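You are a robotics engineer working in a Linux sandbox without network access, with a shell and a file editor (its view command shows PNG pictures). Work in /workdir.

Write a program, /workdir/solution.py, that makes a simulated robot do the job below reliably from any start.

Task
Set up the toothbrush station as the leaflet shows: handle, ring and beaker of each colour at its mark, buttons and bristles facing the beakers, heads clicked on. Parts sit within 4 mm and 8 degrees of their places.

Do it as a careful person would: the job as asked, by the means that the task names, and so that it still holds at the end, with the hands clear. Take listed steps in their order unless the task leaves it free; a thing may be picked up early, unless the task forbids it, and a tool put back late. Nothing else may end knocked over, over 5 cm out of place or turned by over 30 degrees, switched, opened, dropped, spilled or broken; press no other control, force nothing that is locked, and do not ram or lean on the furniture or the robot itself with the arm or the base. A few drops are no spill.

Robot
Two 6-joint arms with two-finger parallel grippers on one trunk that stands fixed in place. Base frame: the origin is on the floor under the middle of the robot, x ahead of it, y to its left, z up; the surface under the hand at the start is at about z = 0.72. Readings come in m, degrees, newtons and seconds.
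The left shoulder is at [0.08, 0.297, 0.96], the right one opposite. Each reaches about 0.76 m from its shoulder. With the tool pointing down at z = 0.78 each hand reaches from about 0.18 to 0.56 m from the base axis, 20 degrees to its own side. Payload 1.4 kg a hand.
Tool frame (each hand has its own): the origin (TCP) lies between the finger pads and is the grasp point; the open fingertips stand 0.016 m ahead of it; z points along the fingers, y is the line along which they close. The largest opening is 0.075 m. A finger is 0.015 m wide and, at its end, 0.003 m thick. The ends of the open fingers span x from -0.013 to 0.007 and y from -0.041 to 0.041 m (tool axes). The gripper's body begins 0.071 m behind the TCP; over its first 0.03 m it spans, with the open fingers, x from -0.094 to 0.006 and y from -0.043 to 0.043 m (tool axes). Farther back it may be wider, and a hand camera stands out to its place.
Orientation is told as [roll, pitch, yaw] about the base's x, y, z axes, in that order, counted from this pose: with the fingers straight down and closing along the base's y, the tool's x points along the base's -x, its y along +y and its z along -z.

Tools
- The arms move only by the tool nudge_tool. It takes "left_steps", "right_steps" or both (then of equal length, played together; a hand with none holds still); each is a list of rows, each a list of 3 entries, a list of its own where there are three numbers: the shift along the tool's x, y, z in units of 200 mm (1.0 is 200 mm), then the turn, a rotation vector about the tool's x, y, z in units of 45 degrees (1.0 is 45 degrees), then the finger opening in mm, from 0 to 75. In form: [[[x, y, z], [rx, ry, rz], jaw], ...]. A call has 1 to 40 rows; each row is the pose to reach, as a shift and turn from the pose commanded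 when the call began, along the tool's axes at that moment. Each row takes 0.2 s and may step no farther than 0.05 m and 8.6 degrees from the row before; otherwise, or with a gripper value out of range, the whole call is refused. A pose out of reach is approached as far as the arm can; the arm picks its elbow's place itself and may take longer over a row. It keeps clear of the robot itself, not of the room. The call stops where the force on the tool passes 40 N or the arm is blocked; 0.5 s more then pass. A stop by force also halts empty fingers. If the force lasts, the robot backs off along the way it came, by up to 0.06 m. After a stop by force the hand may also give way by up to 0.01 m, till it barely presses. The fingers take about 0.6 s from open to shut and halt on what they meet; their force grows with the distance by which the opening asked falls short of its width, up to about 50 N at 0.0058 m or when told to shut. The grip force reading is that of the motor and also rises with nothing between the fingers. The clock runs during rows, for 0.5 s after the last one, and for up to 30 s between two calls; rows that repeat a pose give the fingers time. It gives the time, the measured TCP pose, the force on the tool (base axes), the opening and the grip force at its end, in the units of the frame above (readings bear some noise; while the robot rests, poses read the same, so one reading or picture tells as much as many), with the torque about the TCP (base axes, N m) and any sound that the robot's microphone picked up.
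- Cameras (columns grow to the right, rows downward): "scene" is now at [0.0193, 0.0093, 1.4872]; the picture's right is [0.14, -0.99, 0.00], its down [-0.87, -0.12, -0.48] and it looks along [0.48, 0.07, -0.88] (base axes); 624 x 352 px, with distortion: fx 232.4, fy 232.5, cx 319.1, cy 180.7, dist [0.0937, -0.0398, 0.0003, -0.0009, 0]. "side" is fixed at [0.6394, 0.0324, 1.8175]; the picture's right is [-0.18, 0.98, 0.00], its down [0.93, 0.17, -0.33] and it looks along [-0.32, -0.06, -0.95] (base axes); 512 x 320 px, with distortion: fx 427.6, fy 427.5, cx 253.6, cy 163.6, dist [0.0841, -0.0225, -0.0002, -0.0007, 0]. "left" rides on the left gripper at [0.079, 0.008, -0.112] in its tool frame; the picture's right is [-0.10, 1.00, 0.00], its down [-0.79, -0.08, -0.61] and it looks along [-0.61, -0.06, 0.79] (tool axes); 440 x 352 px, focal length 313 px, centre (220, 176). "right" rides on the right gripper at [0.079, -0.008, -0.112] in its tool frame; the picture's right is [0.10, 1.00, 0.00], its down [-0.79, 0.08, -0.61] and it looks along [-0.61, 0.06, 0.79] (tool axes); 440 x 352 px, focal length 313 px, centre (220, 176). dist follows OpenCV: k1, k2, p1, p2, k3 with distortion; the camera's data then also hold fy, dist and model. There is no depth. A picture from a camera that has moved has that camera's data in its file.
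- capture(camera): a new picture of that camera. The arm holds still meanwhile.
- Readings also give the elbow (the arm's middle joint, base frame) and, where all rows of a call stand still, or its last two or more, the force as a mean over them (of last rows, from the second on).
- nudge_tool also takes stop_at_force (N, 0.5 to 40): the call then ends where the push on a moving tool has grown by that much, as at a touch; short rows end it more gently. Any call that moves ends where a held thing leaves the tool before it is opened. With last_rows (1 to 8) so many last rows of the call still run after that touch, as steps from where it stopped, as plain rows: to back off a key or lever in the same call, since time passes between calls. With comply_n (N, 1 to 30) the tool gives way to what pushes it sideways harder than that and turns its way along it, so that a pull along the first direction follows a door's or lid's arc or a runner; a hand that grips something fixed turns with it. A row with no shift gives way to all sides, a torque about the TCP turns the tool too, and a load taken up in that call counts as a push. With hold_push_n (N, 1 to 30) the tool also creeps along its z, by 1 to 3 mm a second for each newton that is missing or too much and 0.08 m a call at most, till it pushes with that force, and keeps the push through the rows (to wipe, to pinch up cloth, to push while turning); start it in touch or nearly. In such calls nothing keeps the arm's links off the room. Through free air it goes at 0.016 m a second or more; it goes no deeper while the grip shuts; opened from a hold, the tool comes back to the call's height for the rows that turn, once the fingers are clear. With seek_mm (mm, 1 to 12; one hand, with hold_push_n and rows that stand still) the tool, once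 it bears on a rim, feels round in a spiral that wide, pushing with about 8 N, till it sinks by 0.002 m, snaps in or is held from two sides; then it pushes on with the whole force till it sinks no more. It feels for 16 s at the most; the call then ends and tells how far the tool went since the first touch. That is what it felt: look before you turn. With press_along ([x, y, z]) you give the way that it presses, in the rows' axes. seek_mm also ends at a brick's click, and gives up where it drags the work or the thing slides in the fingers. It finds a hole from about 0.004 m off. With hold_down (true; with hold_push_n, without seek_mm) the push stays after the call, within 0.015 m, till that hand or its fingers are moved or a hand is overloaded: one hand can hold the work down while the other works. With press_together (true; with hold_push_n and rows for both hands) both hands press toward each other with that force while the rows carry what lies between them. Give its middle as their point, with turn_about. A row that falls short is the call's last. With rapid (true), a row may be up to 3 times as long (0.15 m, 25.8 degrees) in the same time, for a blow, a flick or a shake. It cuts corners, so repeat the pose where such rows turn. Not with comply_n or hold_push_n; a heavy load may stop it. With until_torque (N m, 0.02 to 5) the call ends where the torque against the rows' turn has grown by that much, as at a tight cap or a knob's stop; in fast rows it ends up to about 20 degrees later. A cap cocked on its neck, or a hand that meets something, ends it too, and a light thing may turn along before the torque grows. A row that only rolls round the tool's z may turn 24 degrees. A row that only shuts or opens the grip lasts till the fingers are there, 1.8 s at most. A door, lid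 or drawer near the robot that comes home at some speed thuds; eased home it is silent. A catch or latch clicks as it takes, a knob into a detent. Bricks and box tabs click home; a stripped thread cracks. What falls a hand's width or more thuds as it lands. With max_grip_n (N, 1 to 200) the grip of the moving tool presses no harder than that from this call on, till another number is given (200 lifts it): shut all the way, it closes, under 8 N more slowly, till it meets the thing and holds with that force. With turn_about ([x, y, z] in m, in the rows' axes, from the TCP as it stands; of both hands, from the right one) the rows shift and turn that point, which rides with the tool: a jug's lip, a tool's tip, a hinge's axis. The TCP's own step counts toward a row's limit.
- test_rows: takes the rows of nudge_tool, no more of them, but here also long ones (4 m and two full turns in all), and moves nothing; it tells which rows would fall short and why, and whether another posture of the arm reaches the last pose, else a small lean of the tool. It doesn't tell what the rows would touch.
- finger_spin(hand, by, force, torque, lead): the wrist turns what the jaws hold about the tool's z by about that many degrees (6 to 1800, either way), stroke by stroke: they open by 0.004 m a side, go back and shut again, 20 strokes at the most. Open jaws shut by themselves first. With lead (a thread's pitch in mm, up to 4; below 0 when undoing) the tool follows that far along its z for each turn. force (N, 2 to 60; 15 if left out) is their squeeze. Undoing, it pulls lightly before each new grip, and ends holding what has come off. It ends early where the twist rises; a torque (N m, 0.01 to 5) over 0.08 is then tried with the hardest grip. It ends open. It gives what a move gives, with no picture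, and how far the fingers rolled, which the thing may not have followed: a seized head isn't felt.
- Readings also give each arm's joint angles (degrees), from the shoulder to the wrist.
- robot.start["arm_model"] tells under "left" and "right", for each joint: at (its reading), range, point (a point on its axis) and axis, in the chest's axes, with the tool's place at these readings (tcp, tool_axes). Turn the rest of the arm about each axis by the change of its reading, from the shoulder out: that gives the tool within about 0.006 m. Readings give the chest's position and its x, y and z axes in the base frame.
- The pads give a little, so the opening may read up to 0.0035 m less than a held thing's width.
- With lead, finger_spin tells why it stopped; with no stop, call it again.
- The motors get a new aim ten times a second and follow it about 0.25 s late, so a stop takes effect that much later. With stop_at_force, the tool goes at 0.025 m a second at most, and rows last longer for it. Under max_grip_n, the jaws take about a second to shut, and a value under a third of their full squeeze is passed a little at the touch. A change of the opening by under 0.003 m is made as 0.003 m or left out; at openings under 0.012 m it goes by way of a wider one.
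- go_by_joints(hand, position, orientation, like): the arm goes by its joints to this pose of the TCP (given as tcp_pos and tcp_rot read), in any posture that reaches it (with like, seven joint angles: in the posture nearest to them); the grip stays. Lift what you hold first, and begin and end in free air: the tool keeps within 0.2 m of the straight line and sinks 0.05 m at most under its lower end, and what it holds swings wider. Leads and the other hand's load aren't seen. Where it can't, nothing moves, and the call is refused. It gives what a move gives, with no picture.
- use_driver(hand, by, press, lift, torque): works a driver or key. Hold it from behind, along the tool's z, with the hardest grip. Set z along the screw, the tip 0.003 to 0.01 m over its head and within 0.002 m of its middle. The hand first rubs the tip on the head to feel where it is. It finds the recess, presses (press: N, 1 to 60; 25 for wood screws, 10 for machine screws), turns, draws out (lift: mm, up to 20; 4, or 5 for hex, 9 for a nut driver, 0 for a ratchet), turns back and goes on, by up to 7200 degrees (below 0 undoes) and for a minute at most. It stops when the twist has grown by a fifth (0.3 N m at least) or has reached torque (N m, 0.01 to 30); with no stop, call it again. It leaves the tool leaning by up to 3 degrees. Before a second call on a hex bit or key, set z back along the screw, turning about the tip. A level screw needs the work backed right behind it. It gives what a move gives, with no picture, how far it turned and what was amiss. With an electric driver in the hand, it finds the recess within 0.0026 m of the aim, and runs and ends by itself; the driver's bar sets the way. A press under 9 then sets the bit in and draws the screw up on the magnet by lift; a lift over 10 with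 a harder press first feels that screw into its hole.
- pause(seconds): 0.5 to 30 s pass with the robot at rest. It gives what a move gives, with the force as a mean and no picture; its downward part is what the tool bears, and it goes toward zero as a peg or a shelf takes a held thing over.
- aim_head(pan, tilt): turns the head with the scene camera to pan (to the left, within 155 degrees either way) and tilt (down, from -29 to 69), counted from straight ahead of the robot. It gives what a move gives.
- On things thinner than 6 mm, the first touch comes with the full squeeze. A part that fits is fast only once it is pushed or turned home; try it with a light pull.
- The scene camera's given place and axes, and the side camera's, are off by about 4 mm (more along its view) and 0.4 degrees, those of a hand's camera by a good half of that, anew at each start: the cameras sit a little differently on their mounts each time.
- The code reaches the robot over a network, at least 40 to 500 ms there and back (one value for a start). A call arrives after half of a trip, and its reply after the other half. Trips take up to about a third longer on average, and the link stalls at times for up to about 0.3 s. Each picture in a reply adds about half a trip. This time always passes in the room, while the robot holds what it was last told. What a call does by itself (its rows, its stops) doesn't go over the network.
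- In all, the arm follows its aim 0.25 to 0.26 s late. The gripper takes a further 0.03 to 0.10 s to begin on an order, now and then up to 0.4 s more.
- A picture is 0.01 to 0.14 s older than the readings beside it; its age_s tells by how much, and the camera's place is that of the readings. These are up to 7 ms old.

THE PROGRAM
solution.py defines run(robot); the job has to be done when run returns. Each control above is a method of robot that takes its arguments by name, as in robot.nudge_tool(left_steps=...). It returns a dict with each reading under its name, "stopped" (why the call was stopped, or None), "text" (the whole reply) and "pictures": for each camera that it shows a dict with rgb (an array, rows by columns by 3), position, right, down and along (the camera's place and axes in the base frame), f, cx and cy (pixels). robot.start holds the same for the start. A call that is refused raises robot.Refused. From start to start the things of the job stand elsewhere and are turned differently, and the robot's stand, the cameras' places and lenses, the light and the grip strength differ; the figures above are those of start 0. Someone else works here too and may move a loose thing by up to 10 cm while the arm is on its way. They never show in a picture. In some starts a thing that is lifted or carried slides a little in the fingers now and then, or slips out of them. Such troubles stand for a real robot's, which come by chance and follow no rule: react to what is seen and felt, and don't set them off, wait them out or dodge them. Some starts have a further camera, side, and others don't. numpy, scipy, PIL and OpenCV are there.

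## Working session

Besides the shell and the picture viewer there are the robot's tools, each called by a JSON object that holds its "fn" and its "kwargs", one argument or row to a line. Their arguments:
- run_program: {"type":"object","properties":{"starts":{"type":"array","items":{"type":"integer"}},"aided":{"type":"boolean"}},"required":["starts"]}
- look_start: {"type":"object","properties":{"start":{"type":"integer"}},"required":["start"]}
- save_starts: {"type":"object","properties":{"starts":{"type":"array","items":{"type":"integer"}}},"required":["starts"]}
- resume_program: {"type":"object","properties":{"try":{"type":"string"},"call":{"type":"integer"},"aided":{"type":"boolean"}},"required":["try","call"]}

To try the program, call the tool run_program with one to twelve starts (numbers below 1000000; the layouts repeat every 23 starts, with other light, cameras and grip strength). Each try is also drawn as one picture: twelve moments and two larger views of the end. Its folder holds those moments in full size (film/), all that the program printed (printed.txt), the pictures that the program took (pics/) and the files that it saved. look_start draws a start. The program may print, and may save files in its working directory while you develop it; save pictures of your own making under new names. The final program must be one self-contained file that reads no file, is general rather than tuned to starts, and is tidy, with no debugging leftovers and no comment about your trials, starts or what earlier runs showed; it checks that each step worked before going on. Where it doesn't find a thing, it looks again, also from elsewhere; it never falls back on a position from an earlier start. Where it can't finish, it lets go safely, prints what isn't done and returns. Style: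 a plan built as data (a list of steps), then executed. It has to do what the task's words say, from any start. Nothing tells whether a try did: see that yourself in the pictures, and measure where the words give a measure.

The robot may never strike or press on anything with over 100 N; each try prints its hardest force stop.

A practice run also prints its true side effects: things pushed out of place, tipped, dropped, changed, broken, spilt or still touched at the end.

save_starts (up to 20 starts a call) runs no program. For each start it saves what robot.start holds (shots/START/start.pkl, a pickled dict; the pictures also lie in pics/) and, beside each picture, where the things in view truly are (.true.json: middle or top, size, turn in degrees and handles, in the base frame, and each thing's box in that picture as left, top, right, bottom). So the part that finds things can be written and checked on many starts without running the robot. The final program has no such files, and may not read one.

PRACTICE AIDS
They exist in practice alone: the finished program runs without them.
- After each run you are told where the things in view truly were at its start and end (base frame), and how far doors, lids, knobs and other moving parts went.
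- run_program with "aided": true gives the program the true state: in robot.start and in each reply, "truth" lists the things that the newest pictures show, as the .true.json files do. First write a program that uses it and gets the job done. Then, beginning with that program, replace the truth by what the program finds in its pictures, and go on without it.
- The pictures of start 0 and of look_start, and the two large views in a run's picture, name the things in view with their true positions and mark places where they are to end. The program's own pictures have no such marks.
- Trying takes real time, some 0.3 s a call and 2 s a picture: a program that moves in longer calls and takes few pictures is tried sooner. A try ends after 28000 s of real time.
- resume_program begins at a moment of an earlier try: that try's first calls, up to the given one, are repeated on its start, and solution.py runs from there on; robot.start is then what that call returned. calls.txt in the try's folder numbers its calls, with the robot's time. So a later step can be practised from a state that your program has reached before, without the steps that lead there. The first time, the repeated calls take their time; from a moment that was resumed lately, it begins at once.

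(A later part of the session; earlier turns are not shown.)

```bash
cd /workdir && cat src/e_arm.py
```

```text
# ---------------------------------------------------------------------------- arms

OPEN = 75.
JOINT_FRICTION = np.array([.2, .3, -.28, .18, .24, .22]) * DEG
JOINT_STIFFNESS = np.array([80e3, 80e3, 80e3, 10e3, 10e3, 10e3])
DITHER = (2.5, -2.2, 1.9, -1.6, 1.3, -1., .7, -.4, 0., 0.)
LINK_RADIUS, HAND_GAP = 42., 58.
CLUTTER_TOP = TABLE + 25
CAMERA_DIP = 52.4


class Trouble(Exception):
    """Something did not go as planned."""


def line(start, end, pace):
    """Poses after start up to end, pace mm apart at the most."""
    way = between(start, end)
    count = int(max(np.linalg.norm(way[3:]) / pace, np.linalg.norm(way[:3]) / (pace * .2 * DEG))) + 1
    return list(start @ motion(np.outer(np.arange(1, count + 1) / count, way)))


def sight_line(bearing, elevation):
    """The way that a camera looks, from its bearing and its elevation over what it looks at."""
    return (turn(bearing) @ turn(elevation, (0, 1, 0)))[..., :3, 0]


def link_points(side, tool):
    """Points along the upper arm, the forearm and the wrist."""
    joints = solve_arm(side, tool)[1]
    shares = np.linspace(0, 1, 7)[:, None]
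    return np.concatenate([joints[..., k:k + 1, :] * (1 - shares) + joints[..., k + 1:k + 2, :] * shares
                           for k in (1, 2, 3)], -2)


class Arm:
    """One arm with its gripper and camera. Poses given to it are true poses in the room."""

    def __init__(self, cell, name):
        self.cell, self.name, self.side = cell, name, 1 if name == 'left' else -1
        self.mount, start = camera_mount(self.side), cell.robot.start
        self.bias = np.zeros(3)
        self.command = self.reading_in(start)
        self.tool = Tool(cell.belief, self.side, self.command)
        self.camera = Body(cell.belief, self.tool, self.mount, sigmas(.25, .25, 1.4, 3.))
        self.fingers = [Fixture(cell.belief, self.tool, np.eye(4), finger_shape(side), 'finger')
                        for side in (1, -1)]
        self.palm = Fixture(cell.belief, self.tool, np.eye(4), palm_shape(self.side), 'palm')
        self.white, self.balanced = WHITE, False
        self.rest = hand_pose((330, 400 * self.side, 1030), 10 * self.side, 25)
        self.jaw, self.held, self.grasp = OPEN, None, None
        self.take(start)

    @property
    def pose(self):
        return self.tool.pose

    @property
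    def other(self):
        return self.cell.arms[self.cell.arms[0] is self]

    @property
    def lag(self):
        """How far the hand trails its command."""
        return np.linalg.norm(between(self.tool.reading, self.command)[3:])

    def reading_in(self, reply):
        axes = Rotation.from_euler('xyz', reply[f'{self.name}_tcp_rot'], degrees=True).as_matrix()
        return frame(np.array(reply[f'{self.name}_tcp_pos']) * 1000 + self.bias, axes) @ FINGERS_DOWN

    def take(self, reply):
        self.tool.read(self.reading_in(reply))
        self.width = reply[f'{self.name}_width'] * 1000
        self.force = np.array(reply[f'{self.name}_contact_force'])
        for finger, side in zip(self.fingers, (1, -1)):
            finger.local = shift(0, side * self.width / 2)

    def capture(self):
        picture = self.cell.robot.capture(camera=self.name)['pictures'][self.name]
        reading = picture_pose(picture) @ inverse(self.mount)
        self.bias += .3 * np.clip(reading[:3, 3] - self.tool.reading[:3, 3], -1, 1)
        self.tool.read(reading)
        return View(picture, self.camera, self.white, self.cell.bodies())

    # -- moving

    def follow(self, commands, jaw=None, **options):
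        """Runs through commanded poses, one row each; gives the reply of the last call."""
        self.jaw = self.jaw if jaw is None else float(np.clip(jaw, 0, OPEN))
        for first in range(0, len(commands), 40):
            ways = [between(self.command, pose) for pose in commands[first:first + 40]]
            rows = [[(way[3:] / 200).tolist(), (way[:3] / DEG / 45).tolist(), self.jaw] for way in ways]
            reply = self.cell.call('nudge_tool', **{f'{self.name}_steps': rows}, **options)
            self.command = commands[first + len(rows) - 1]
            if reply['stopped'] or 'out of reach' in reply['text'] and self.lag > 4:
                self.command = self.tool.reading
                break
        if self.held and self.width < self.grasp.width - 6:
            part, self.held = self.held, None
            part.attach(None)
            part.known = False
            raise Trouble(f'the {part.name} slipped out of the fingers')
        return reply

    def command_for(self, pose):
        return self.tool.reading_for(pose)

    def move(self, *poses, pace=10., jaw=None, **options):
        """Goes along straight lines through the poses, coming to rest at each."""
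        commands = [self.command]
        for pose in poses:
            legs = line(commands[-1], self.command_for(pose), pace)
            ease = line(([commands[-1]] + legs)[-2], legs[-1], pace / 2.5)
            commands += legs[:-1] + ease + [legs[-1]]
        return self.follow(commands[1:], jaw, **options)

    def bent(self, command, angles):
        """The command with the joints turned on by these angles."""
        _, points, axes = solve_arm(self.side, command)
        for joint in (frame(points, rotation(axes * angles[:, None])) @ frame(-points))[::-1]:
            command = joint @ command
        return command

    def pressing(self, pose, force, point, torque=(0, 0, 0)):
        """The command for pressing with a force at a point of the tool: the soft joints give."""
        command = self.command_for(pose)
        _, points, axes = solve_arm(self.side, command)
        torques = dot(np.cross(carry(command, np.array([point], float)) - points, force) + torque, axes)
        return self.bent(command, torques / JOINT_STIFFNESS)

    def pull(self):
        """The force with which the hand pulls, from how far its joints have given."""
        _, points, axes = solve_arm(self.side, self.tool.reading)
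        given = np.c_[axes, np.cross(points - self.tool.reading[:3, 3], axes)]
        way = np.kron(np.eye(2), self.tool.reading[:3, :3]) @ between(self.tool.reading, self.command)
        return np.linalg.solve(given.T @ (given / JOINT_STIFFNESS[:, None]), way)[3:]

    def dither(self, commands, fade=DITHER[-5:]):
        """Runs through commands with a shake that keeps the joints free, and fades at the end."""
        sizes = [1.2 * (-1) ** k for k in range(len(commands))] + list(fade)
        shaken = [self.bent(command, size * JOINT_FRICTION)
                  for command, size in zip(commands + commands[-1:] * len(fade), sizes)]
        if 'the other arm' in self.follow(shaken)['text']:
            self.other.park()
            self.follow(line(self.command, shaken[0], 5) + shaken)

    def creep(self, *stops, pace=1.5):
        """Goes slowly through commanded poses."""
        stops = (self.command, *stops)
        self.dither([pose for start, end in zip(stops, stops[1:]) for pose in line(start, end, pace)])

    def settle(self, pose):
        """Comes to rest at a nearby pose in free air; later rows make up for what it misses by."""
        self.dither(line(self.command, self.command_for(pose), 8), DITHER)
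        trailing = between(self.command, self.tool.reading)
        self.command = self.command @ motion(trailing * np.clip(self.lag / 2, .5, .9))

    def reach(self, goal, within):
        """Settles at the pose that the function goal gives, again if it is missed by more than within."""
        for _ in range(3):
            self.settle(goal())
            if self.off(goal()) < within:
                break

    def off(self, pose):
        """How far the hand is from a pose."""
        return np.linalg.norm(between(self.pose, pose)[3:])

    def set_jaw(self, jaw, **options):
        self.follow([self.command], jaw, **options)

    # -- keeping clear

    @contextlib.contextmanager
    def imagined(self, pose):
        """Lets the other arm plan as if this hand were at pose."""
        self.tool.pose, before = pose, self.tool.pose
        try:
            yield
        finally:
            self.tool.pose = before

    def outline(self):
        """Points all over the gripper, in the tool's axes."""
        return np.concatenate([carry(body.local, body.shape.cloud[::12]) for body in (self.palm, *self.fingers)])

    def clearance(self, poses, jaw, ignore=(), load=None, floor_height=CLUTTER_TOP):
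        """For each pose, the gap between the hand (with a load: shape, pose in the hand) and the room."""
        shapes = [(self.palm.shape, np.eye(4))] + [(finger.shape, shift(0, side * jaw / 2))
                                                   for finger, side in zip(self.fingers, (1, -1))]
        shapes += [load] if load else []
        cloud = self.cell.cloud((self.palm, *self.fingers, self.held, *ignore))
        links, other_links = link_points(self.side, poses), link_points(-self.side, self.other.pose)
        hand, other_hand = carry(poses, self.outline()), carry(self.other.pose, self.other.outline())
        gaps = np.minimum.reduce([
            cdist(own.reshape(-1, 3), others).reshape(len(poses), -1).min(1) - margin
            for own, others, margin in ((links, other_links, 2 * LINK_RADIUS + 15), (hand, other_hand, HAND_GAP),
                                        (links, other_hand, LINK_RADIUS + 15), (hand, other_links, LINK_RADIUS + 15))])
        gaps = np.minimum(gaps, 60.)
        readings = self.tool.reading_for(poses)
        for shape, local in shapes:
            corners, as_read = (carry(these @ local, shape.corners) for these in (poses, readings))
            floor = CLUTTER_TOP if shape is self.palm.shape else floor_height
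            gaps = np.minimum.reduce([gaps, corners[..., 2].min(1) - floor,
                                      *(3 * solid.distance(np.concatenate([corners, as_read], 1)).min(1)
                                        for solid in self.cell.trunk)])
            for k, back in enumerate(inverse(poses @ local)):
                points = carry(back, cloud)
                points = points[((points > shape.low - gaps[k]) & (points < shape.high + gaps[k])).all(1)]
                gaps[k] = min(gaps[k], *(solid.distance(points).min(initial=np.inf) for solid in shape.solids))
        return gaps

    def slack(self, poses):
        return joint_slack(self.side, self.tool.reading_for(poses))

    def route(self, goal, jaw):
        """The poses to pass on the clearest way to the goal, and by how much it lacks room."""
        start, load = self.pose, (self.held.shape, self.held.local) if self.held else None
        end_gaps = self.clearance(np.array([start, goal]), jaw, load=load)
        inward = unit((2 * SHOULDER * [1, self.side, 0] - goal[:3, 3] - start[:3, 3]) * [1, 1, 0])
        best = None, np.inf
        for height, pull in itertools.product((0, 850, 890, 930, 970, 1010, 1060),
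                                              (0, 60 * inward, (60, 0, 0), (-50, 0, 0))):
            raised = [frame(pull + UP * max(0, height - pose[2, 3])) @ pose for pose in (start, goal)]
            stops = [pose for pose, end in zip(raised, (start, goal)) if not np.allclose(pose, end)]
            stops.append(goal)
            poses = np.array([pose for a, b in zip([start] + stops, stops) for pose in line(a, b, 16)])
            if self.slack(poses)[1:].min(initial=9) < min(0, self.slack(start)):
                continue
            wanted = np.minimum.reduce([
                np.minimum(gap + .2 * np.linalg.norm(poses[:, :3, 3] - end[:3, 3], axis=1) - 3, 25)
                for gap, end in zip(end_gaps, (start, goal))])
            lack = (wanted - self.clearance(poses, jaw, load=load)).max()
            if lack < best[1]:
                best = stops, lack
            if lack <= 0:
                break
        return best

    def travel(self, goal, jaw=None):
        """Goes to a pose in free air, around everything that is known."""
        widest = self.width if self.held else max(self.width, self.jaw if jaw is None else jaw)
        stops, lack = self.route(goal, widest)
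        if lack > 8:
            self.other.park()
            stops, lack = self.route(goal, widest)
        if lack > 15:
            raise Trouble(f'the {self.name} hand has no clear way')
        self.move(*stops, pace=22 if self.held else 32, jaw=jaw)
        if 7 < self.off(goal) < 30:
            self.settle(goal)
        if self.off(goal) > 20:
            self.command = self.tool.reading
            self.other.park()
            raise Trouble(f'the {self.name} hand fell short of its goal')

    def retire(self, goal):
        """Goes to a pose high up by the clearest way that there is."""
        if self.off(goal) > 30:
            self.move(*(self.route(goal, self.width)[0] or [goal]), pace=22 if self.held else 32)

    def park(self):
        self.retire(frame(self.rest[:3, 3], self.pose[:3, :3]) if self.held else self.rest)

    def vantages(self, points, distances, elevations, cost, subjects=()):
        """A few different hand poses from which the camera has the points in sight, the cheapest first.

        cost takes the camera's bearings, distances and elevations. The points come to lie off the
        camera's axis, clear of the fingers; the subjects may hide them.
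        """
        bearing, distance, elevation, skew = grid(np.arange(-128, 129, 8), distances, elevations,
                                                  (0, -18, 18)).T
        sight = sight_line(bearing, elevation)
        eyes = points.mean(0) - distance[:, None] * sight
        poses = hand_pose((0, 0, 0), bearing, CAMERA_DIP - elevation + 10)
        poses = poses @ turn(skew, self.mount[:3, 1])
        poses[:, :3, 3] = eyes - poses[:, :3, :3] @ self.mount[:3, 3]
        slack = self.slack(poses)
        apart = cdist(poses[:, :3, 3], carry(self.other.pose, self.other.outline())).min(1)
        costs = cost(bearing, distance, elevation) + ramp(slack, 20, 0) + abs(skew) / 25
        costs += self.cell.whim(len(costs))
        usable = np.nonzero((slack > 5) & (apart > HAND_GAP))[0]
        own = (self.palm, *self.fingers, *subjects)
        room = {body: body.pose for body in self.cell.bodies() if body not in own}
        links, found = link_points(-self.side, self.other.pose), []
        for k in usable[np.argsort(costs[usable])]:
            if any(np.linalg.norm(eyes[k] - eyes[other]) < 60 for other in found):
                continue
            lengths = np.linalg.norm(points - eyes[k], axis=1)
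            hidden = first_hits(eyes[k], unit(points - eyes[k]), room)[2] < lengths
            ray = eyes[k] + np.outer(np.linspace(0, distance[k], 12), sight[k])
            if (hidden.mean() < .3 and cdist(ray, links).min() > LINK_RADIUS
                    and self.clearance(poses[k:k + 1], self.width)[0] > 20):
                found.append(k)
                if len(found) == 3:
                    break
        say('   vantage', *(f'[{bearing[k]:.0f} {distance[k]:.0f} {elevation[k]:.0f} {skew[k]:.0f}]' for k in found))
        return poses[found]

    def visit(self, poses):
        """Goes, with open fingers, to the first of the poses that it can get to; tells if there was one."""
        for pose in poses:
            with contextlib.suppress(Trouble):
                self.travel(pose, OPEN)
                return True
        return False
```

```bash
cd /workdir && cat src/h_base.py src/i_plan.py; cat ed.py; cat patch.py
```

```text
# ---------------------------------------------------------------------------- moving the base

BASE_WEIGHT = 12.
BASE_RIM = np.r_[grid(np.linspace(-1, 1, 13), (-1, 1), (0,)),
                 grid((-1, 1), np.linspace(-1, 1, 5), (0,))] * np.r_[BASE_HALF, 0]

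BLOCK_DEPTH = BASE_HALF[1] - BLOCK_FRONT

BaseGrip = collections.namedtuple('BaseGrip', 'local width lift borne point')
BaseGrip.__doc__ = """The hand lifts the base by lift or else draws it, and bears a share of its weight at a point."""
BASE_GRIPS = (
    [BaseGrip(hand_pose((0, POCKET_Y, 35), yaw, tilt), BLOCK_DEPTH, 12, 1., (0, 8, 14))
     for tilt in (10, 0, 22, -12, 34) for yaw in (0, 180)]
    + [BaseGrip(hand_pose((x, POCKET_Y, 22), yaw, tilt) @ frame(-FINGERTIP), BLOCK_DEPTH, 0, .3, (x, 20, 14))
       for x in (-60, 60, -120, 120) for tilt in (15, 35, 55) for yaw in (0, 180)]
    + [BaseGrip(hand_pose((x, RECESS_Y, SEAT_Z), yaw, tilt) @ frame(-FINGERTIP), 24, 0, -.2, (0, 8, 14))
       for x in (0, -74, 74) for tilt in (20, 35, 50) for yaw in (90, 270)])


def on_table(places):
    """Poses of the base from rows of x, y and heading."""
    return shift(places[..., 0], places[..., 1], TABLE) @ turn(places[..., 2])


def comfort(cell, poses):
    """For poses of the base, how far the arms stay from their limits; far off they are softer."""
    worst = np.full(len(poses), 20.)
    for part in cell.parts:
        if abs(MARK_X[part.colour]) < 50:
            continue
        kind, (holder, seat) = KINDS[part.kind], holder_of(cell, part)
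        seat = seat if holder is cell.base else holder_of(cell, holder)[1] @ seat
        yaws = (90,) if part.kind in ('handle', 'dispenser') else (70, 90, 110)
        tools = np.array([Grasp(part, kind.grip.heights[0], tilt, yaw).local
                          for tilt in kind.grip.tilts[:4] for yaw in yaws])
        tools, arm = poses[:, None] @ seat @ shift(z=kind.rims[0]) @ tools, cell.arms[kind.hand]
        gaps = cell.trunk[0].distance(carry(tools, arm.palm.shape.corners[::3])).min(-1)
        worst = np.minimum(worst, np.minimum(joint_slack(arm.side, tools), gaps / 2).max(1))
    return worst - 12 * ramp(poses[:, 0, 3], 460, 560) - abs(wrap(heading(poses) + 90)) / 2


def base_route(cell):
    """Poses that lead the base to where both arms reach all seats; none if it is there already."""
    start = np.r_[cell.base.pose[:2, 3], heading(cell.base.pose)]

    def room(places):
        return cell.room_at(carry(on_table(places), BASE_RIM)).min(-1)

    goals = grid(np.arange(340, 570, 10), np.arange(-180, 181, 10), np.arange(-125, -54, 5))
    brink = np.median(cell.brink[:, 0])
    goals = goals[(room(goals) > 9) & (carry(on_table(goals), BASE_RIM)[..., 0].min(-1) > brink + 10)]
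    ease = comfort(cell, on_table(np.r_[goals, [start]]))
    if ease[-1] >= min(ease.max() - 3, 12):
        return []
    goal = goals[np.argmax(ease[:-1] + np.minimum(room(goals), 25) / 8
                           - np.linalg.norm(goals[:, :2] - start[:2], axis=1) / 200)]
    best = None, np.inf
    short = wrap(goal[2] - start[2])
    for swing in (short, short - 360 * np.sign(short)):
        end = np.r_[goal[:2], start[2] + swing]
        for via in [None, *grid(np.arange(max(330, brink + 80), 510, 15), goal[1] + np.arange(-45, 46, 5))]:
            keys = np.array([start, end] if via is None else
                            [start, np.r_[via, start[2]], np.r_[via, end[2]], end])
            along = np.r_[0, np.cumsum(np.linalg.norm(np.diff(keys, axis=0) * [1, 1, 2], axis=1))]
            steps = np.linspace(0, along[-1], int(along[-1] / 6) + 2)
            places = np.stack([np.interp(steps, along, column) for column in keys.T], 1)
            wanted = np.minimum(room(start) + steps / 5, 9)
            cost = along[-1] + 40 * (wanted - room(places)).max(initial=0) + places[:, 0].mean() / 2
            if cost < best[1]:
                best = on_table(places), cost
    return best[0]


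def choose_base_grip(cell, route):
    """The arm and the grip that take the base farthest along a route, and how far that is."""
    best = None, 1
    for arm, (rank, grip) in itertools.product(cell.arms, enumerate(BASE_GRIPS)):
        tools = np.r_[[backed_off(route[0] @ grip.local, APPROACH)], shift(z=grip.lift) @ route @ grip.local]
        slack = arm.slack(tools)
        count = np.argmin(np.r_[slack, 0] > 6) - 1
        merit = count * (1 if grip.lift else .2) + min(slack[:count + 2].min(), 25) / 10 - rank / 20
        if arm.held or count < 3 or merit < best[1]:
            continue
        with arm.other.imagined(arm.other.rest):
            gaps = arm.clearance(tools[:count + 1:2], grip.width + 26, (cell.base,), floor_height=-np.inf)
        if gaps.min() > 8:
            best = (arm, grip, count), merit
    if best[0] is None:
        raise Trouble('there is no clear grip on the base')
    return best[0]


def move_base(cell, route):
    """Carries the base by its block, or draws it by a wall, along as much of a route as it can."""
    base = cell.base
    arm, grip, count = choose_base_grip(cell, route)
    say('   base grip', arm.name, grip.width, count, len(route), route[count - 1][:2, 3], heading(route[count - 1]))
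    arm.other.park()
    arm.travel(backed_off(base.pose @ grip.local, APPROACH), grip.width + 26)
    if not cell.look(arm)[base] or np.linalg.norm(base.pose[:3, 3] - route[0][:3, 3]) > 15:
        base.known = False
        raise Trouble('the base is no longer where it was')
    arm.move(backed_off(base.pose @ grip.local, 25), pace=8)
    for _ in range(2):
        arm.settle(base.pose @ grip.local)
    arm.set_jaw(0, max_grip_n=200)
    say('   width', arm.width)
    if abs(arm.width - grip.width) < 5:
        base.attach(arm.tool)
        hand, point = inverse(base.local), carry(base.local, np.array([grip.point], float))[0]
        raised = [arm.pressing(shift(z=grip.lift) @ pose @ hand, grip.borne * BASE_WEIGHT * UP, point)
                  for pose in route[:count]]
        arm.follow(line(arm.command, raised[0], 5) + raised[1:] + raised[-1:] * 2)
        say('   carried', base.pose[:3, 3], heading(base.pose), lean(base.pose))
        lag = frame((route[count - 1] - base.pose)[:3, 3] * [1, 1, 0])
        arm.creep(arm.command_for(lag @ route[count - 1] @ hand), pace=3)
        arm.creep(arm.command_for(shift(z=TABLE - base.pose[2, 3]) @ upright(base.pose) @ hand), pace=3)
        say('   set', base.pose[:3, 3], heading(base.pose), lean(base.pose))
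        base.restart(None, shift(*base.pose[:2, 3], TABLE) @ turn(heading(base.pose)),
                     spread(sigmas(.7, 3, 6, 2)))
    arm.set_jaw(grip.width + 20)
    arm.move(backed_off(arm.pose, APPROACH + 25), pace=8)
    if not cell.measure_base(arm, (0,)):
        base.known = False
        raise Trouble('the base is not where it was set down')


def arrange_base(cell):
    """Turns the base to face the robot, within easy reach of both arms."""
    for _ in range(8):
        route = base_route(cell)
        if not len(route):
            return
        move_base(cell, route)
    raise Trouble('the base does not come within reach')




# ---------------------------------------------------------------------------- the job

ATTEMPTS = 6
TRAY_SPOTS = ((500, 310), (350, 310), (600, 310), (400, 420), (400, 220), (520, 430), (520, 200),
              (290, 400), (290, 230))

Step = collections.namedtuple('Step', 'title action subjects')


def find_base(cell):
    """Finds the base with the head's camera, and measures it with the free hands' cameras."""
    for pan in (0, 20, -20):
        view = cell.overview(pan)
        rough, seen = cell.base.pose, []
        for arm in cell.arms:
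            if cell.base.known and not arm.held:
                seen.append(cell.measure_base(arm, (0, 45)))
                arm.park()
        cell.base.known = any(seen)
        if cell.base.known:
            view.camera.local = frame((cell.base.pose - rough)[:3, 3]) @ view.camera.local
            cell.chart(view)
            return
    raise Trouble('the base is not to be seen')


def tray_spots(cell, arm):
    return [(x, cell.base.pose[1, 3] + arm.side * y) for x, y in TRAY_SPOTS]


def find_parts(cell):
    """Looks over the trays on both sides of the base for all parts."""
    for hand, arm in enumerate(cell.arms):
        parts = [part for part in cell.parts if KINDS[part.kind].hand == hand]
        cell.search(arm, parts, tray_spots(cell, arm))
        if all(part.known for part in parts if part.kind in ('handle', 'dispenser')):
            cell.measure_tray(hand)
        arm.park()


def find_again(cell, arm, part):
    """Looks for a part round the place where it was last seen, then all over its tray."""
    spots = [part.pose[:2, 3] + offset for offset in ((0, 0), (-70, 0), (70, 0))]
    arm.other.park()
    if not cell.search(arm, [part], spots + tray_spots(cell, arm)):
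        raise Trouble(f'the {part.name} is not to be seen')


def set_up_base(cell):
    if not cell.base.known:
        find_base(cell)
    if not any(part.placed for part in cell.parts):
        arrange_base(cell)


def install(cell, part):
    """Brings a part to its seat, from whatever state an earlier attempt has left."""
    arm = cell.arms[KINDS[part.kind].hand]
    below = {'ring': 'handle', 'head': 'ring'}.get(part.kind)
    if below and not cell.part(below, part.colour).placed:
        raise Trouble(f'its {below} is not in place')
    if not cell.base.known:
        set_up_base(cell)
    if arm.held is not part:
        if not part.known:
            find_again(cell, arm, part)
        pick(cell, arm, part)
    place(cell, arm, part)


def put_back(arm):
    """Sets the held part down where it was taken from."""
    part, grasp = arm.held, arm.grasp
    arm.other.park()
    arm.retire(shift(z=40) @ grasp.origin)
    arm.settle(shift(z=30) @ grasp.origin)
    arm.creep(arm.command_for(grasp.origin), pace=2)
    let_go(arm, part, grasp.opening)


def clear_hands(cell):
    for arm in cell.arms:
        arm.park()


def make_plan(cell):
    """The leaflet's steps: base, handles, rings, heads, dispensers and timer, beakers."""
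    return [Step('find the base', find_base, ()),
            Step('find the parts', find_parts, ()),
            Step('turn the base to the front', set_up_base, ()),
            *(Step(f'set in the {part.name}', install, (part,)) for part in cell.parts),
            Step('clear the hands', clear_hands, ())]


def carry_out(cell, step):
    """Tries a step several times, each time a little differently; gives what stood in the way."""
    for cell.attempt in range(ATTEMPTS):
        say('==', step.title, cell.attempt, f'{cell.time:.0f}s')
        try:
            step.action(cell, *step.subjects)
            return None
        except (Trouble, cell.robot.Refused) as trouble:
            reason = str(trouble)
            say('!', step.title, reason, f'#{cell.robot.n}')
    for arm in cell.arms:
        if arm.held:
            with contextlib.suppress(Trouble):
                put_back(arm)
    return reason


def run(robot):
    cell = Cell(robot)
    for step in make_plan(cell):
        reason = carry_out(cell, step)
        if reason:
            print(f'Not done: {step.title} ({reason})')
def sub(path, old, new):
    s=open(path).read(); assert s.count(old)==1,(path,s.count(old),old[:60]); open(path,'w').write(s.replace(old,new))
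def cut(path, a, b, new):
    s=open(path).read(); i=s.index(a); j=s.index(b,i) if b else len(s); open(path,'w').write(s[:i]+new+s[j:])
A,B,C,D,E,F,G,H,I=['/workdir/src/'+n+'.py' for n in 'a_geometry b_shapes c_belief d_vision e_arm f_cell g_work h_base i_plan'.split()]


# ======================= development logging
import pickle, copy, time, traceback
np.set_printoptions(precision=1, suppress=True, linewidth=200)
LOG = dict(views=[], calls=[]); TRUTH = {}; T0 = time.time(); NOTE = ['']
def say(*a): print(*a, flush=True)
class Spy:
    def __init__(s, r): s.r, s.start, s.Refused, s.n = r, r.start, r.Refused, 0
    def __getattr__(s, k):
        def f(**a):
            rep = getattr(s.r, k)(**a); s.n += 1
            for t in rep.get('truth', ()) if isinstance(rep.get('truth', ()), (list, tuple)) else rep['truth']['things']: TRUTH[t['name']] = t
            if k == 'capture': LOG['pic'] = rep['pictures'][a['camera']]
            else:
                LOG['calls'].append((s.n, k, {x: v for x, v in a.items() if 'steps' not in x}, {x: v for x, v in rep.items() if x not in ('pictures', 'truth')}, [arm.command.copy() for arm in CELL[0].arms]))
                if rep.get('stopped'): say(f'   #{s.n} STOPPED', rep['stopped'])
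                for w in ('thud', 'click', 'crack', 'sound', 'heard'):
                    if w in rep['text'].lower(): say(f'   #{s.n} SOUND', [l for l in rep['text'].split('\n') if w in l.lower()]); break
            return rep
        return f
CELL = []
def truth_of(part):
    for n, t in TRUTH.items():
        if part.kind in n and (part.colour in n): return frame([t['centre'][0]*1e3, t['centre'][1]*1e3, t['foot_top_z'][0]*1e3]) @ turn(t['yaw']), t
    return None, None
def snapshot(view):
    return dict(n=CELL[0].robot.n, note=NOTE[0], pic=LOG.get('pic'), cam=view.camera.pose.copy(), white=[a.white for a in CELL[0].arms if a.camera is view.camera],
                bodies=[(b.name, b.pose.copy(), getattr(b, 'kind', ''), getattr(b, 'colour', ''), [a.side for a in CELL[0].arms if b is a.palm] + [s for a in CELL[0].arms for f, s in zip(a.fingers, (1, -1)) if f is b], b.parent is view.camera.parent) for b in CELL[0].bodies()])
_init, _look, _observe, _fit, _detect, _overview = Cell.__init__, Cell.look, Cell.observe, Cell.fit, Cell.detect, Cell.overview
def init(self, robot): CELL.append(self); _init(self, Spy(robot))
LINE = []
def fit(self, view, body, extra):
    f = _fit(self, view, body, extra); LOG['fit'] = f; return f
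def observe(self, view, body, moved=None):
    before = body.pose.copy(); fits = []
    def fit2(v, b, e): f = _fit(self, v, b, e); fits.append(f); return f
    self.fit = fit2; r = _observe(self, view, body, moved); del self.fit
    if r is not None:
        s = f"{body.name}{'' if r else ' MISS'} " + '/'.join(f'n{f.count} {f.share:.2f} x{f.surprise:.0f}' for f in fits) + f' d{np.linalg.norm(fits[-1].small[3:]):.1f}'
        LINE.append(s)
    return r
def look(self, arm, *parts):
    flush(); r = _look(self, arm, *parts); LOG['views'].append(snapshot(self.view))
    say(f' #{self.robot.n} v{len(LOG["views"])-1} {arm.name[0].upper()}:', '; '.join(LINE)); LINE.clear(); return r
def flush():
    if LINE: say('    +', '; '.join(LINE)); LINE.clear()
def detect(self, view, part):
    r = _detect(self, view, part); LINE.clear()
    if r:
        t = truth_of(part)[0]; say('    found', part.name, part.pose[:3, 3], round(heading(part.pose)), '' if t is None else f'err {part.pose[:3, 3]-t[:3, 3]}')
        LOG['views'][-1] = snapshot(view)
    return r
def overview(self, *a, **k):
    v = _overview(self, *a, **k); LOG['views'].append(snapshot(v)); t = truth_of(self.base)[0]
    say('overview', self.base.known, self.base.pose[:3, 3], round(heading(self.base.pose)), '' if t is None else f'err {self.base.pose[:3, 3]-t[:3, 3]}'); return v
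Cell.__init__, Cell.look, Cell.observe, Cell.detect, Cell.overview = init, look, observe, detect, overview
_run = run
def run(robot):
    try: _run(robot)
    except Exception: flush(); say(traceback.format_exc()[-1500:])
    finally:
        flush(); LOG.pop('pic', 0); LOG.pop('fit', 0)
        if CELL: LOG['room'] = CELL[0].room
        pickle.dump(LOG, open('log.pkl', 'wb')); say(f'real {time.time()-T0:.0f}s cpu {time.process_time():.0f}s')
QUIET = [False]
_say = say
def say(*a):
    open('say.txt', 'a').write(' '.join(map(str, a)) + '\n')
    if str(a[0]).startswith(('Traceback', 'real')): _say(*a)
_co = carry_out
def carry_out(cell, step):
    NOTE[0] = step.title; return _co(cell, step)
```

```bash
cd /workdir && cat src/d_vision.py
```

```text
# ---------------------------------------------------------------------------- vision

# hue and its tolerance, the range of saturation, and the range of brightness as a share of white
COLOURS = {
    'blue': (210, 14, .42, 1.1, .12, 2), 'pink': (340, 22, .19, 1.1, .14, 2),
    'green': (137, 28, .21, 1.1, .12, 2), 'yellow': (49, 7, .45, 1.1, .16, 2),
    'mint': (173, 13, .40, 1.1, .14, 2), 'orange': (26, 7, .62, 1.1, .2, 2),
    'sand': (264, 28, .16, 1.1, .14, 2), 'cork': (32, 9, .28, .68, .22, 2),
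    'wood': (35, 10, .27, .66, .25, 2), 'white': (0, 999, -.1, .17, .36, 2),
    'dark': (0, 999, -.1, .45, -.1, .45), 'hole': (0, 999, -.1, .3, -.1, 2),
    'tray': (204, 22, .14, .5, .1, 2),
}
NEUTRAL = ('white', 'dark', 'hole', 'cork')
WHITE = np.array([205., 202., 195.])
LOOK_GAP = 1.6


def likeness(rgb, colour, shade=1., gloss=1.):
    """From 0 to 1, how much white-balanced pixels look like a colour.

    A shade below 1 lets darker pixels pass, and a gloss below 1 paler ones.
    """
    hue, tolerance, pale, vivid, dim, bright = COLOURS[colour]
    tolerance, pale = tolerance / gloss ** .5, pale * gloss if pale > 0 else pale
    hsv = cv2.cvtColor(np.float32(rgb).reshape(-1, 1, 3), cv2.COLOR_RGB2HSV).reshape(rgb.shape)
    tolerance = tolerance * (1 + 1.5 * ramp(hsv[..., 2], .25, .05))
    return (ramp(abs(wrap(hsv[..., 0] - hue)), 1.3 * tolerance, .7 * tolerance)
            * ramp(hsv[..., 1], pale - .05, pale + .05) * ramp(hsv[..., 1], vivid + .05, vivid - .05)
            * ramp(hsv[..., 2] / shade, dim - .05, dim + .05) * ramp(hsv[..., 2], bright + .05, bright - .05))


def pick_pixels(image, pixels, border=cv2.BORDER_CONSTANT):
    flat = np.float32(pixels).reshape(-1, 2)
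    padded = np.zeros((-(-len(flat) // 1024) * 1024 + 1024, 2), np.float32)
    padded[:len(flat)] = flat
    values = cv2.remap(image, padded.reshape(-1, 1024, 2), None, cv2.INTER_LINEAR, borderMode=border)
    return values.reshape((-1,) + image.shape[2:])[:len(flat)].reshape(
        pixels.shape[:-1] + image.shape[2:])


def picture_pose(picture):
    axes = np.array([picture['right'], picture['down'], picture['along']]).T
    return frame(np.array(picture['position']) * 1000, Rotation.from_matrix(axes).as_matrix())


def first_hits(eye, rays, poses):
    """The first piece that each ray meets, its body and its distance; poses maps the bodies."""
    depth = np.full(len(rays), np.inf)
    pieces, owners = np.full(len(rays), None), np.full(len(rays), None)
    for body, pose in poses.items():
        local_eye, local_rays = (eye - pose[:3, 3]) @ pose[:3, :3], rays @ pose[:3, :3]
        for solid in body.shape.solids:
            toward = solid.centre - local_eye
            tangent = toward @ toward - solid.radius ** 2
            near = np.nonzero(local_rays @ toward > (np.sqrt(tangent) if tangent > 0 else -np.inf))[0]
            if len(near) and not solid.window:
                entry = solid.entry(local_eye, local_rays[near])
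                nearer = entry < depth[near]
                hit = near[nearer]
                depth[hit], pieces[hit], owners[hit] = entry[nearer], solid, body
    return pieces, owners, depth


class View:
    """One picture, with the camera body that took it and the bodies that may show in it."""

    def __init__(self, picture, camera, white, bodies):
        rgb = picture['rgb']
        self.focal, self.middle = picture['f'], np.array([picture['cx'], picture['cy']]) - .5
        if 'dist' in picture:
            lens = np.array([[self.focal, 0, self.middle[0]], [0, self.focal, self.middle[1]],
                             [0, 0, 1]])
            rgb = cv2.undistort(rgb, lens, np.array(picture['dist']))
        self.rgb = cv2.GaussianBlur(np.float32(rgb / white), (0, 0), .6)
        self.size = np.array(rgb.shape[1::-1])
        self.camera, self.bodies, self.maps = camera, bodies, {}
        self.open = np.ones(rgb.shape[:2], np.float32)
        for body in bodies:
            if isinstance(body, Fixture) and camera.parent and body.parent is camera.parent:
                for solid in body.shape.solids:
                    self.paint(self.open, body.pose, solid, 0)

    def frozen(self):
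        """This view for use after its camera has moved on."""
        view = copy.copy(self)
        view.camera, view.maps = Fixture(None, None, self.camera.pose), {}
        return view

    def project(self, pose, points):
        seen = carry(inverse(self.camera.pose) @ pose, points)
        return seen[..., :2] / np.maximum(seen[..., 2:], 1) * self.focal + self.middle

    def rays(self, pixels):
        rays = np.c_[(pixels - self.middle) / self.focal, np.ones(len(pixels))]
        return unit(rays) @ self.camera.pose[:3, :3].T

    def within(self, pixels, margin=4):
        return ((pixels > margin) & (pixels < self.size - 1 - margin)).all(-1)

    def cast(self, pixels, body, pose):
        """What each pixel shows, with one body taken to be at the given pose."""
        poses = {**{other: other.pose for other in self.bodies}, body: pose}
        return first_hits(self.camera.pose[:3, 3], self.rays(pixels), poses)

    def contour(self, body, pose, spacing):
        """Points on the pieces' silhouettes, the outward normals there, and their pieces."""
        eye = (inverse(pose) @ self.camera.pose)[:3, 3]
        found = []
        for solid in body.shape.solids:
            facing = dot(solid.edge_normals, (eye - solid.edges[:, 0])[:, None]) > 0
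            edges = solid.edges[facing[:, 0] != facing[:, 1]]
            if solid.colour is None or not len(edges):
                continue
            ends = self.project(pose, edges.reshape(-1, 3)).reshape(-1, 2, 2)
            lengths = np.minimum(np.linalg.norm(ends[:, 1] - ends[:, 0], axis=1), 600) / spacing
            counts = np.diff(np.round(np.r_[0, np.cumsum(lengths)])).astype(int)
            points, owner = spread_along(edges, counts)
            normals = unit(np.cross(edges[:, 1] - edges[:, 0], edges[:, 0] - eye))[owner]
            normals *= np.sign(dot(normals, points - solid.inner))[:, None]
            found.append((points, normals, np.full(len(points), solid)))
        return [np.concatenate(column) for column in zip(*found)]

    def in_shade(self, points, solids):
        """Which points of white pieces lie deep between the own fingers, where they look black."""
        if not self.camera.parent:
            return np.zeros(len(points), bool)
        _, across, along = carry(inverse(self.camera.parent.pose), points).T
        return (abs(across) < 30) & (along < -2) & np.array([solid.colour == 'white' for solid in solids])

    def outline(self, body, pose, spacing=3.):
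        """The part of the contour that should show in this picture."""
        points, normals, solids = self.contour(body, pose, spacing)
        relative = inverse(self.camera.pose) @ pose
        seen, pixels = carry(relative, points), self.project(pose, points)
        outward = unit((normals @ relative[:3, :3].T)[:, :2])
        keep = np.nonzero(self.within(pixels) & (seen[:, 2] > 30) & (points[:, 2] > body.sunk)
                          & ~self.in_shade(carry(pose, points), solids))[0]
        probes = np.r_[pixels[keep] - LOOK_GAP * outward[keep], pixels[keep] + LOOK_GAP * outward[keep]]
        pieces, owners, depth = (np.split(a, 2) for a in self.cast(probes, body, pose))
        distance = np.linalg.norm(seen[keep], axis=1)
        shows = np.zeros(len(keep), bool)
        for k, solid in enumerate(solids[keep]):
            inside, outside, own = pieces[0][k], pieces[1][k], owners[1][k] is body
            if solid.window:
                shows[k] = inside is solid.window and outside is solid.window
            elif inside is solid and owners[0][k] is body:
                merges = outside and (outside.colour in (solid.colour, None) if own else
                                      outside.colour == solid.colour not in NEUTRAL)
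                shows[k] = not merges and (own or depth[1][k] > distance[k] - 6)
        keep = keep[shows]
        return points[keep], normals[keep], solids[keep], pixels[keep], outward[keep]

    def find_edges(self, solids, pixels, outward, reach, dusk=.15):
        """Per outline point: the best colour step, how sure it is, and if the background blends in.

        Pixels darker than dusk may be of any colour.
        """
        steps = np.arange(-reach - 2.5, reach + 2.6, .5)
        line = pixels[:, None] + steps[:, None] * outward[:, None]
        aside = outward[:, None, ::-1] * [1, -1]
        profile = sum(pick_pixels(self.rgb, line + k * aside, cv2.BORDER_REPLICATE)
                      for k in (-1, 0, 1)) / 3
        colours = np.array([solid.colour for solid in solids])
        alike, sheen = np.zeros((2,) + profile.shape[:2])
        for colour in set(colours):
            alike[colours == colour] = likeness(profile[colours == colour], colour, .4)
            sheen[colours == colour] = .5 * likeness(profile[colours == colour], colour, .4, .3)
        gloom = ramp(profile.max(-1) / np.reshape(dusk, (-1, 1)), 1, .55) * (colours != 'hole')[:, None]
        alike = np.maximum(alike, .7 * gloom)
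        inner, outer = profile[:, :-8], profile[:, 8:]
        change = profile[:, 5:-3] - profile[:, 3:-5]
        tinted = ~np.isin(colours, NEUTRAL)[:, None]
        shading = unit(inner) * dot(change, unit(inner))[..., None]
        strength = np.linalg.norm(change - .75 * tinted[..., None] * shading, axis=-1)
        fitting = np.maximum(alike, sheen)[:, :-8] * (1 - np.where(tinted, .9, .6) * alike[:, 8:])
        holes = colours == 'hole'
        fitting[holes] = (alike[:, 8:] * (change.sum(-1) > 0) * (outer.min(-1) > .4))[holes]
        crests = (strength[:, 1:-1] >= strength[:, :-2]) & (strength[:, 1:-1] > strength[:, 2:])
        merit = (fitting * strength / (strength + .03))[:, 1:-1] * crests * (strength[:, 1:-1] > .012)
        places = steps[5:-5]
        rows, best = np.arange(len(pixels)), (merit * np.exp(-(places / reach) ** 2)).argmax(1)
        before, at, after = (strength[rows, best + k] for k in range(3))
        offset = places[best] + .25 * np.clip((before - after) / (before - 2 * at + after - 1e-9), -1, 1)
        sure = ramp(merit[rows, best], .03, .35)
        blends = ((alike.min(1) > .5) & ~tinted[:, 0] & ~holes | (gloom[:, :4].mean(1) > .2)) & (sure < .3)
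        return pixels + offset[:, None] * outward, sure, blends

    def track(self, body, guess, doubt, spacing=3.):
        """Fits the body's outline to the picture, from a small motion guess off its pose.

        Gives the fitted motion, the measurement in information form, the number of outline
        points that should show, and the share of them that lie on an edge.
        """
        home, state = body.pose, np.r_[guess, 0, 0, 0, 0]
        eye = (inverse(home) @ self.camera.pose)[:3, 3]
        size_error = .5 / np.linalg.norm(body.shape.high - body.shape.low)
        prior = np.zeros((10, 10))
        prior[:6, :6] = np.linalg.inv(doubt)
        prior[6:, 6:] = np.diag(np.array([.25, .1, .1, size_error]) ** -2)
        for reach in (5., 3.5, 2.5, 2.):
            points, normals, solids, pixels, outward = self.outline(body, home @ motion(state[:6]), spacing)
            if len(points) < 8:
                return Fit(state[:6], None, None, len(points), 0.)
            shaded = ramp(np.linalg.norm(points - eye, axis=1), 175, 150) * np.isin(
                [solid.colour for solid in solids], NEUTRAL)
            edges, sure, blends = self.find_edges(solids, pixels, outward, reach, .15 + .4 * shaded)
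            for _ in range(3):
                pose = home @ motion(state[:6])
                relative = inverse(self.camera.pose) @ pose
                gain = self.focal / carry(relative, points)[:, 2] / np.linalg.norm(
                    (normals @ relative[:3, :3].T)[:, :2], axis=1)
                slopes = np.c_[gain[:, None] * np.c_[np.cross(points, normals), normals],
                               np.ones(len(points)), outward, gain * dot(points, normals)]
                misses = dot(edges - self.project(pose, points), outward) - slopes[:, 6:] @ state[6:]
                weights = sure / (1 + (misses / (reach / 4)) ** 2) ** 2 / (
                    .6 ** 2 * max(3 / spacing, len(points) / 150))
                information = slopes.T @ (slopes * weights[:, None])
                pull = slopes.T @ (weights * misses) + information @ state
                state = np.linalg.solve(information + prior, pull)
        count = len(points) - .8 * blends.sum()
        share = np.sum((sure > .3) & (abs(misses) < 1)) / count
        folded = information[:6, 6:] @ np.linalg.inv(information[6:, 6:] + prior[6:, 6:])
        return Fit(state[:6], information[:6, :6] - folded @ information[6:, :6],
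                   pull[:6] - folded @ pull[6:], int(count), share)

    def evidence(self, colour, body):
        """A map from -1 to 1 for a colour, zero where the own hand or a known look-alike shows."""
        if (colour, body) not in self.maps:
            evidence = np.float32(2 * likeness(self.rgb, colour) - 1) * self.open
            for other in self.bodies:
                for solid in other.shape.solids if other is not body else ():
                    if solid.colour == colour:
                        self.paint(evidence, other.pose, solid, 0)
            self.maps[colour, body] = cv2.GaussianBlur(evidence, (0, 0), .8)
        return self.maps[colour, body]

    def paint(self, image, pose, solid, value):
        if (carry(inverse(self.camera.pose) @ pose, solid.points)[:, 2] > 15).all():
            corners = np.int32(np.clip(self.project(pose, solid.points), -4000, 4000).round())
            cv2.fillConvexPoly(image, cv2.convexHull(corners), value)

    def scores(self, body, pose, candidates, occluded=True):
        """How well the colours just inside and outside the outline agree at poses near pose."""
        bodies, self.bodies = self.bodies, self.bodies if occluded else []
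        points, normals, solids, _, _ = self.outline(body, pose, 2.)
        self.bodies = bodies
        useful = np.nonzero([solid.colour != 'hole' for solid in solids])[0]
        useful = useful[::max(1, len(useful) // 60)]
        total = np.zeros(len(candidates))
        colours = np.array([solid.colour for solid in solids[useful]])
        for colour in set(colours):
            these = useful[colours == colour]
            distance = np.linalg.norm(carry(pose, points[these]) - self.camera.pose[:3, 3], axis=1)
            gap = normals[these] * np.clip(2.2 * distance / self.focal, 1.5, 4)[:, None]
            inside, outside = (pick_pixels(self.evidence(colour, body),
                                           self.project(candidates, points[these] + sign * gap))
                               for sign in (-1, 1))
            total += np.minimum(inside, (inside - outside) / 2).sum(1)
        return total / max(len(useful), 10)

    def search(self, body, doubt, rounds=3):
        """The small motion, drawn from the doubt, at which the body's colours agree best."""
        random = np.random.default_rng(0)
        root, home = np.linalg.cholesky(doubt), body.pose
        draws = random.normal(size=(2500, 6)) * 1.4
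        for size in .35 * .45 ** np.arange(rounds):
            merit = self.scores(body, home, home @ motion(draws @ root.T))
            merit -= .004 * dot(draws, draws)
            best = draws[np.argsort(-merit)[:12]]
            draws = np.r_[best, np.repeat(best, 50, 0) + random.normal(size=(600, 6)) * size]
        return root @ best[0]

    def promise(self, body, poses):
        """A quick test of many poses: the colour shows within the pieces, and not around them."""
        keys = [solid for solid in body.shape.solids if solid.colour not in (*NEUTRAL, None)]
        keys = keys or [solid for solid in body.shape.solids if solid.colour == 'white'][:1]
        keys = [solid for solid in keys if solid.radius > .8 * max(key.radius for key in keys)]
        merit = np.zeros(len(poses))
        for solid in keys:
            radius, _, height = (solid.high - solid.low) / 2
            centres = carry(poses, solid.centre[None])
            away = unit((centres - self.camera.pose[:3, 3]) * [1, 1, 0])
            axes = np.concatenate([np.cross(away, UP), away, UP + 0 * away], 1)
            within, beyond = min(.62 * radius, 6.5), 1.25 * radius + 3
            levels = np.linspace(max(-.6 * height, body.sunk + 3 - solid.centre[2]), .7 * height, 3)
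            probes = (grid((-within, within), (-.55 * within,), levels),
                      grid((-beyond, beyond), (0,), levels),
                      np.array([(0, beyond, height + 2), (0, -beyond, -height - 2)]))
            inside, beside, ends = (
                pick_pixels(self.evidence(solid.colour, body),
                            self.project(np.eye(4), centres + offsets @ axes)) for offsets in probes)
            inside, beside = inside.mean(1), beside.mean(1)
            merit += np.minimum(inside, (inside - beside) / 2) - .4 * np.maximum(ends, 0).sum(1)
        return merit / len(keys)

    def balance(self, base, pose):
        """Makes the bare top of the base white; gives the factor, or None if too little shows."""
        points = grid(np.linspace(-140, 140, 29), (-57, 4, 10, 56), (PLATE_TOP,))
        points[points[:, 1] > BLOCK_FRONT, 2] = BLOCK_TOP
        pixels = self.project(pose, points)
        pixels = pixels[self.within(pixels)]
        bare = [owner is base and piece.colour == 'white'
                for piece, owner, _ in zip(*self.cast(pixels, base, pose))]
        if sum(bare) < 15:
            return None
        colours = pick_pixels(self.rgb, pixels[bare])
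        white = np.median(colours[colours.min(1) >= np.median(colours.min(1))], 0)
        self.rgb, self.maps = self.rgb / white, {}
        return white


def peaks(poses, merit, most):
    """The best few poses that lie apart from each other, with their merits."""
    merit, found = merit.copy(), []
    while len(found) < most and merit.max(initial=0) > .12:
        found.append((poses[merit.argmax()], merit.max()))
        merit[np.linalg.norm(poses[:, :3] - found[-1][0][:3], axis=1) @ [40, 40, 40, 1] < 25] = -1
    return found


class Fit:
    def __init__(self, small, information, pull, count, share):
        self.small, self.information, self.pull = small, information, pull
        self.count, self.share = count, share
```

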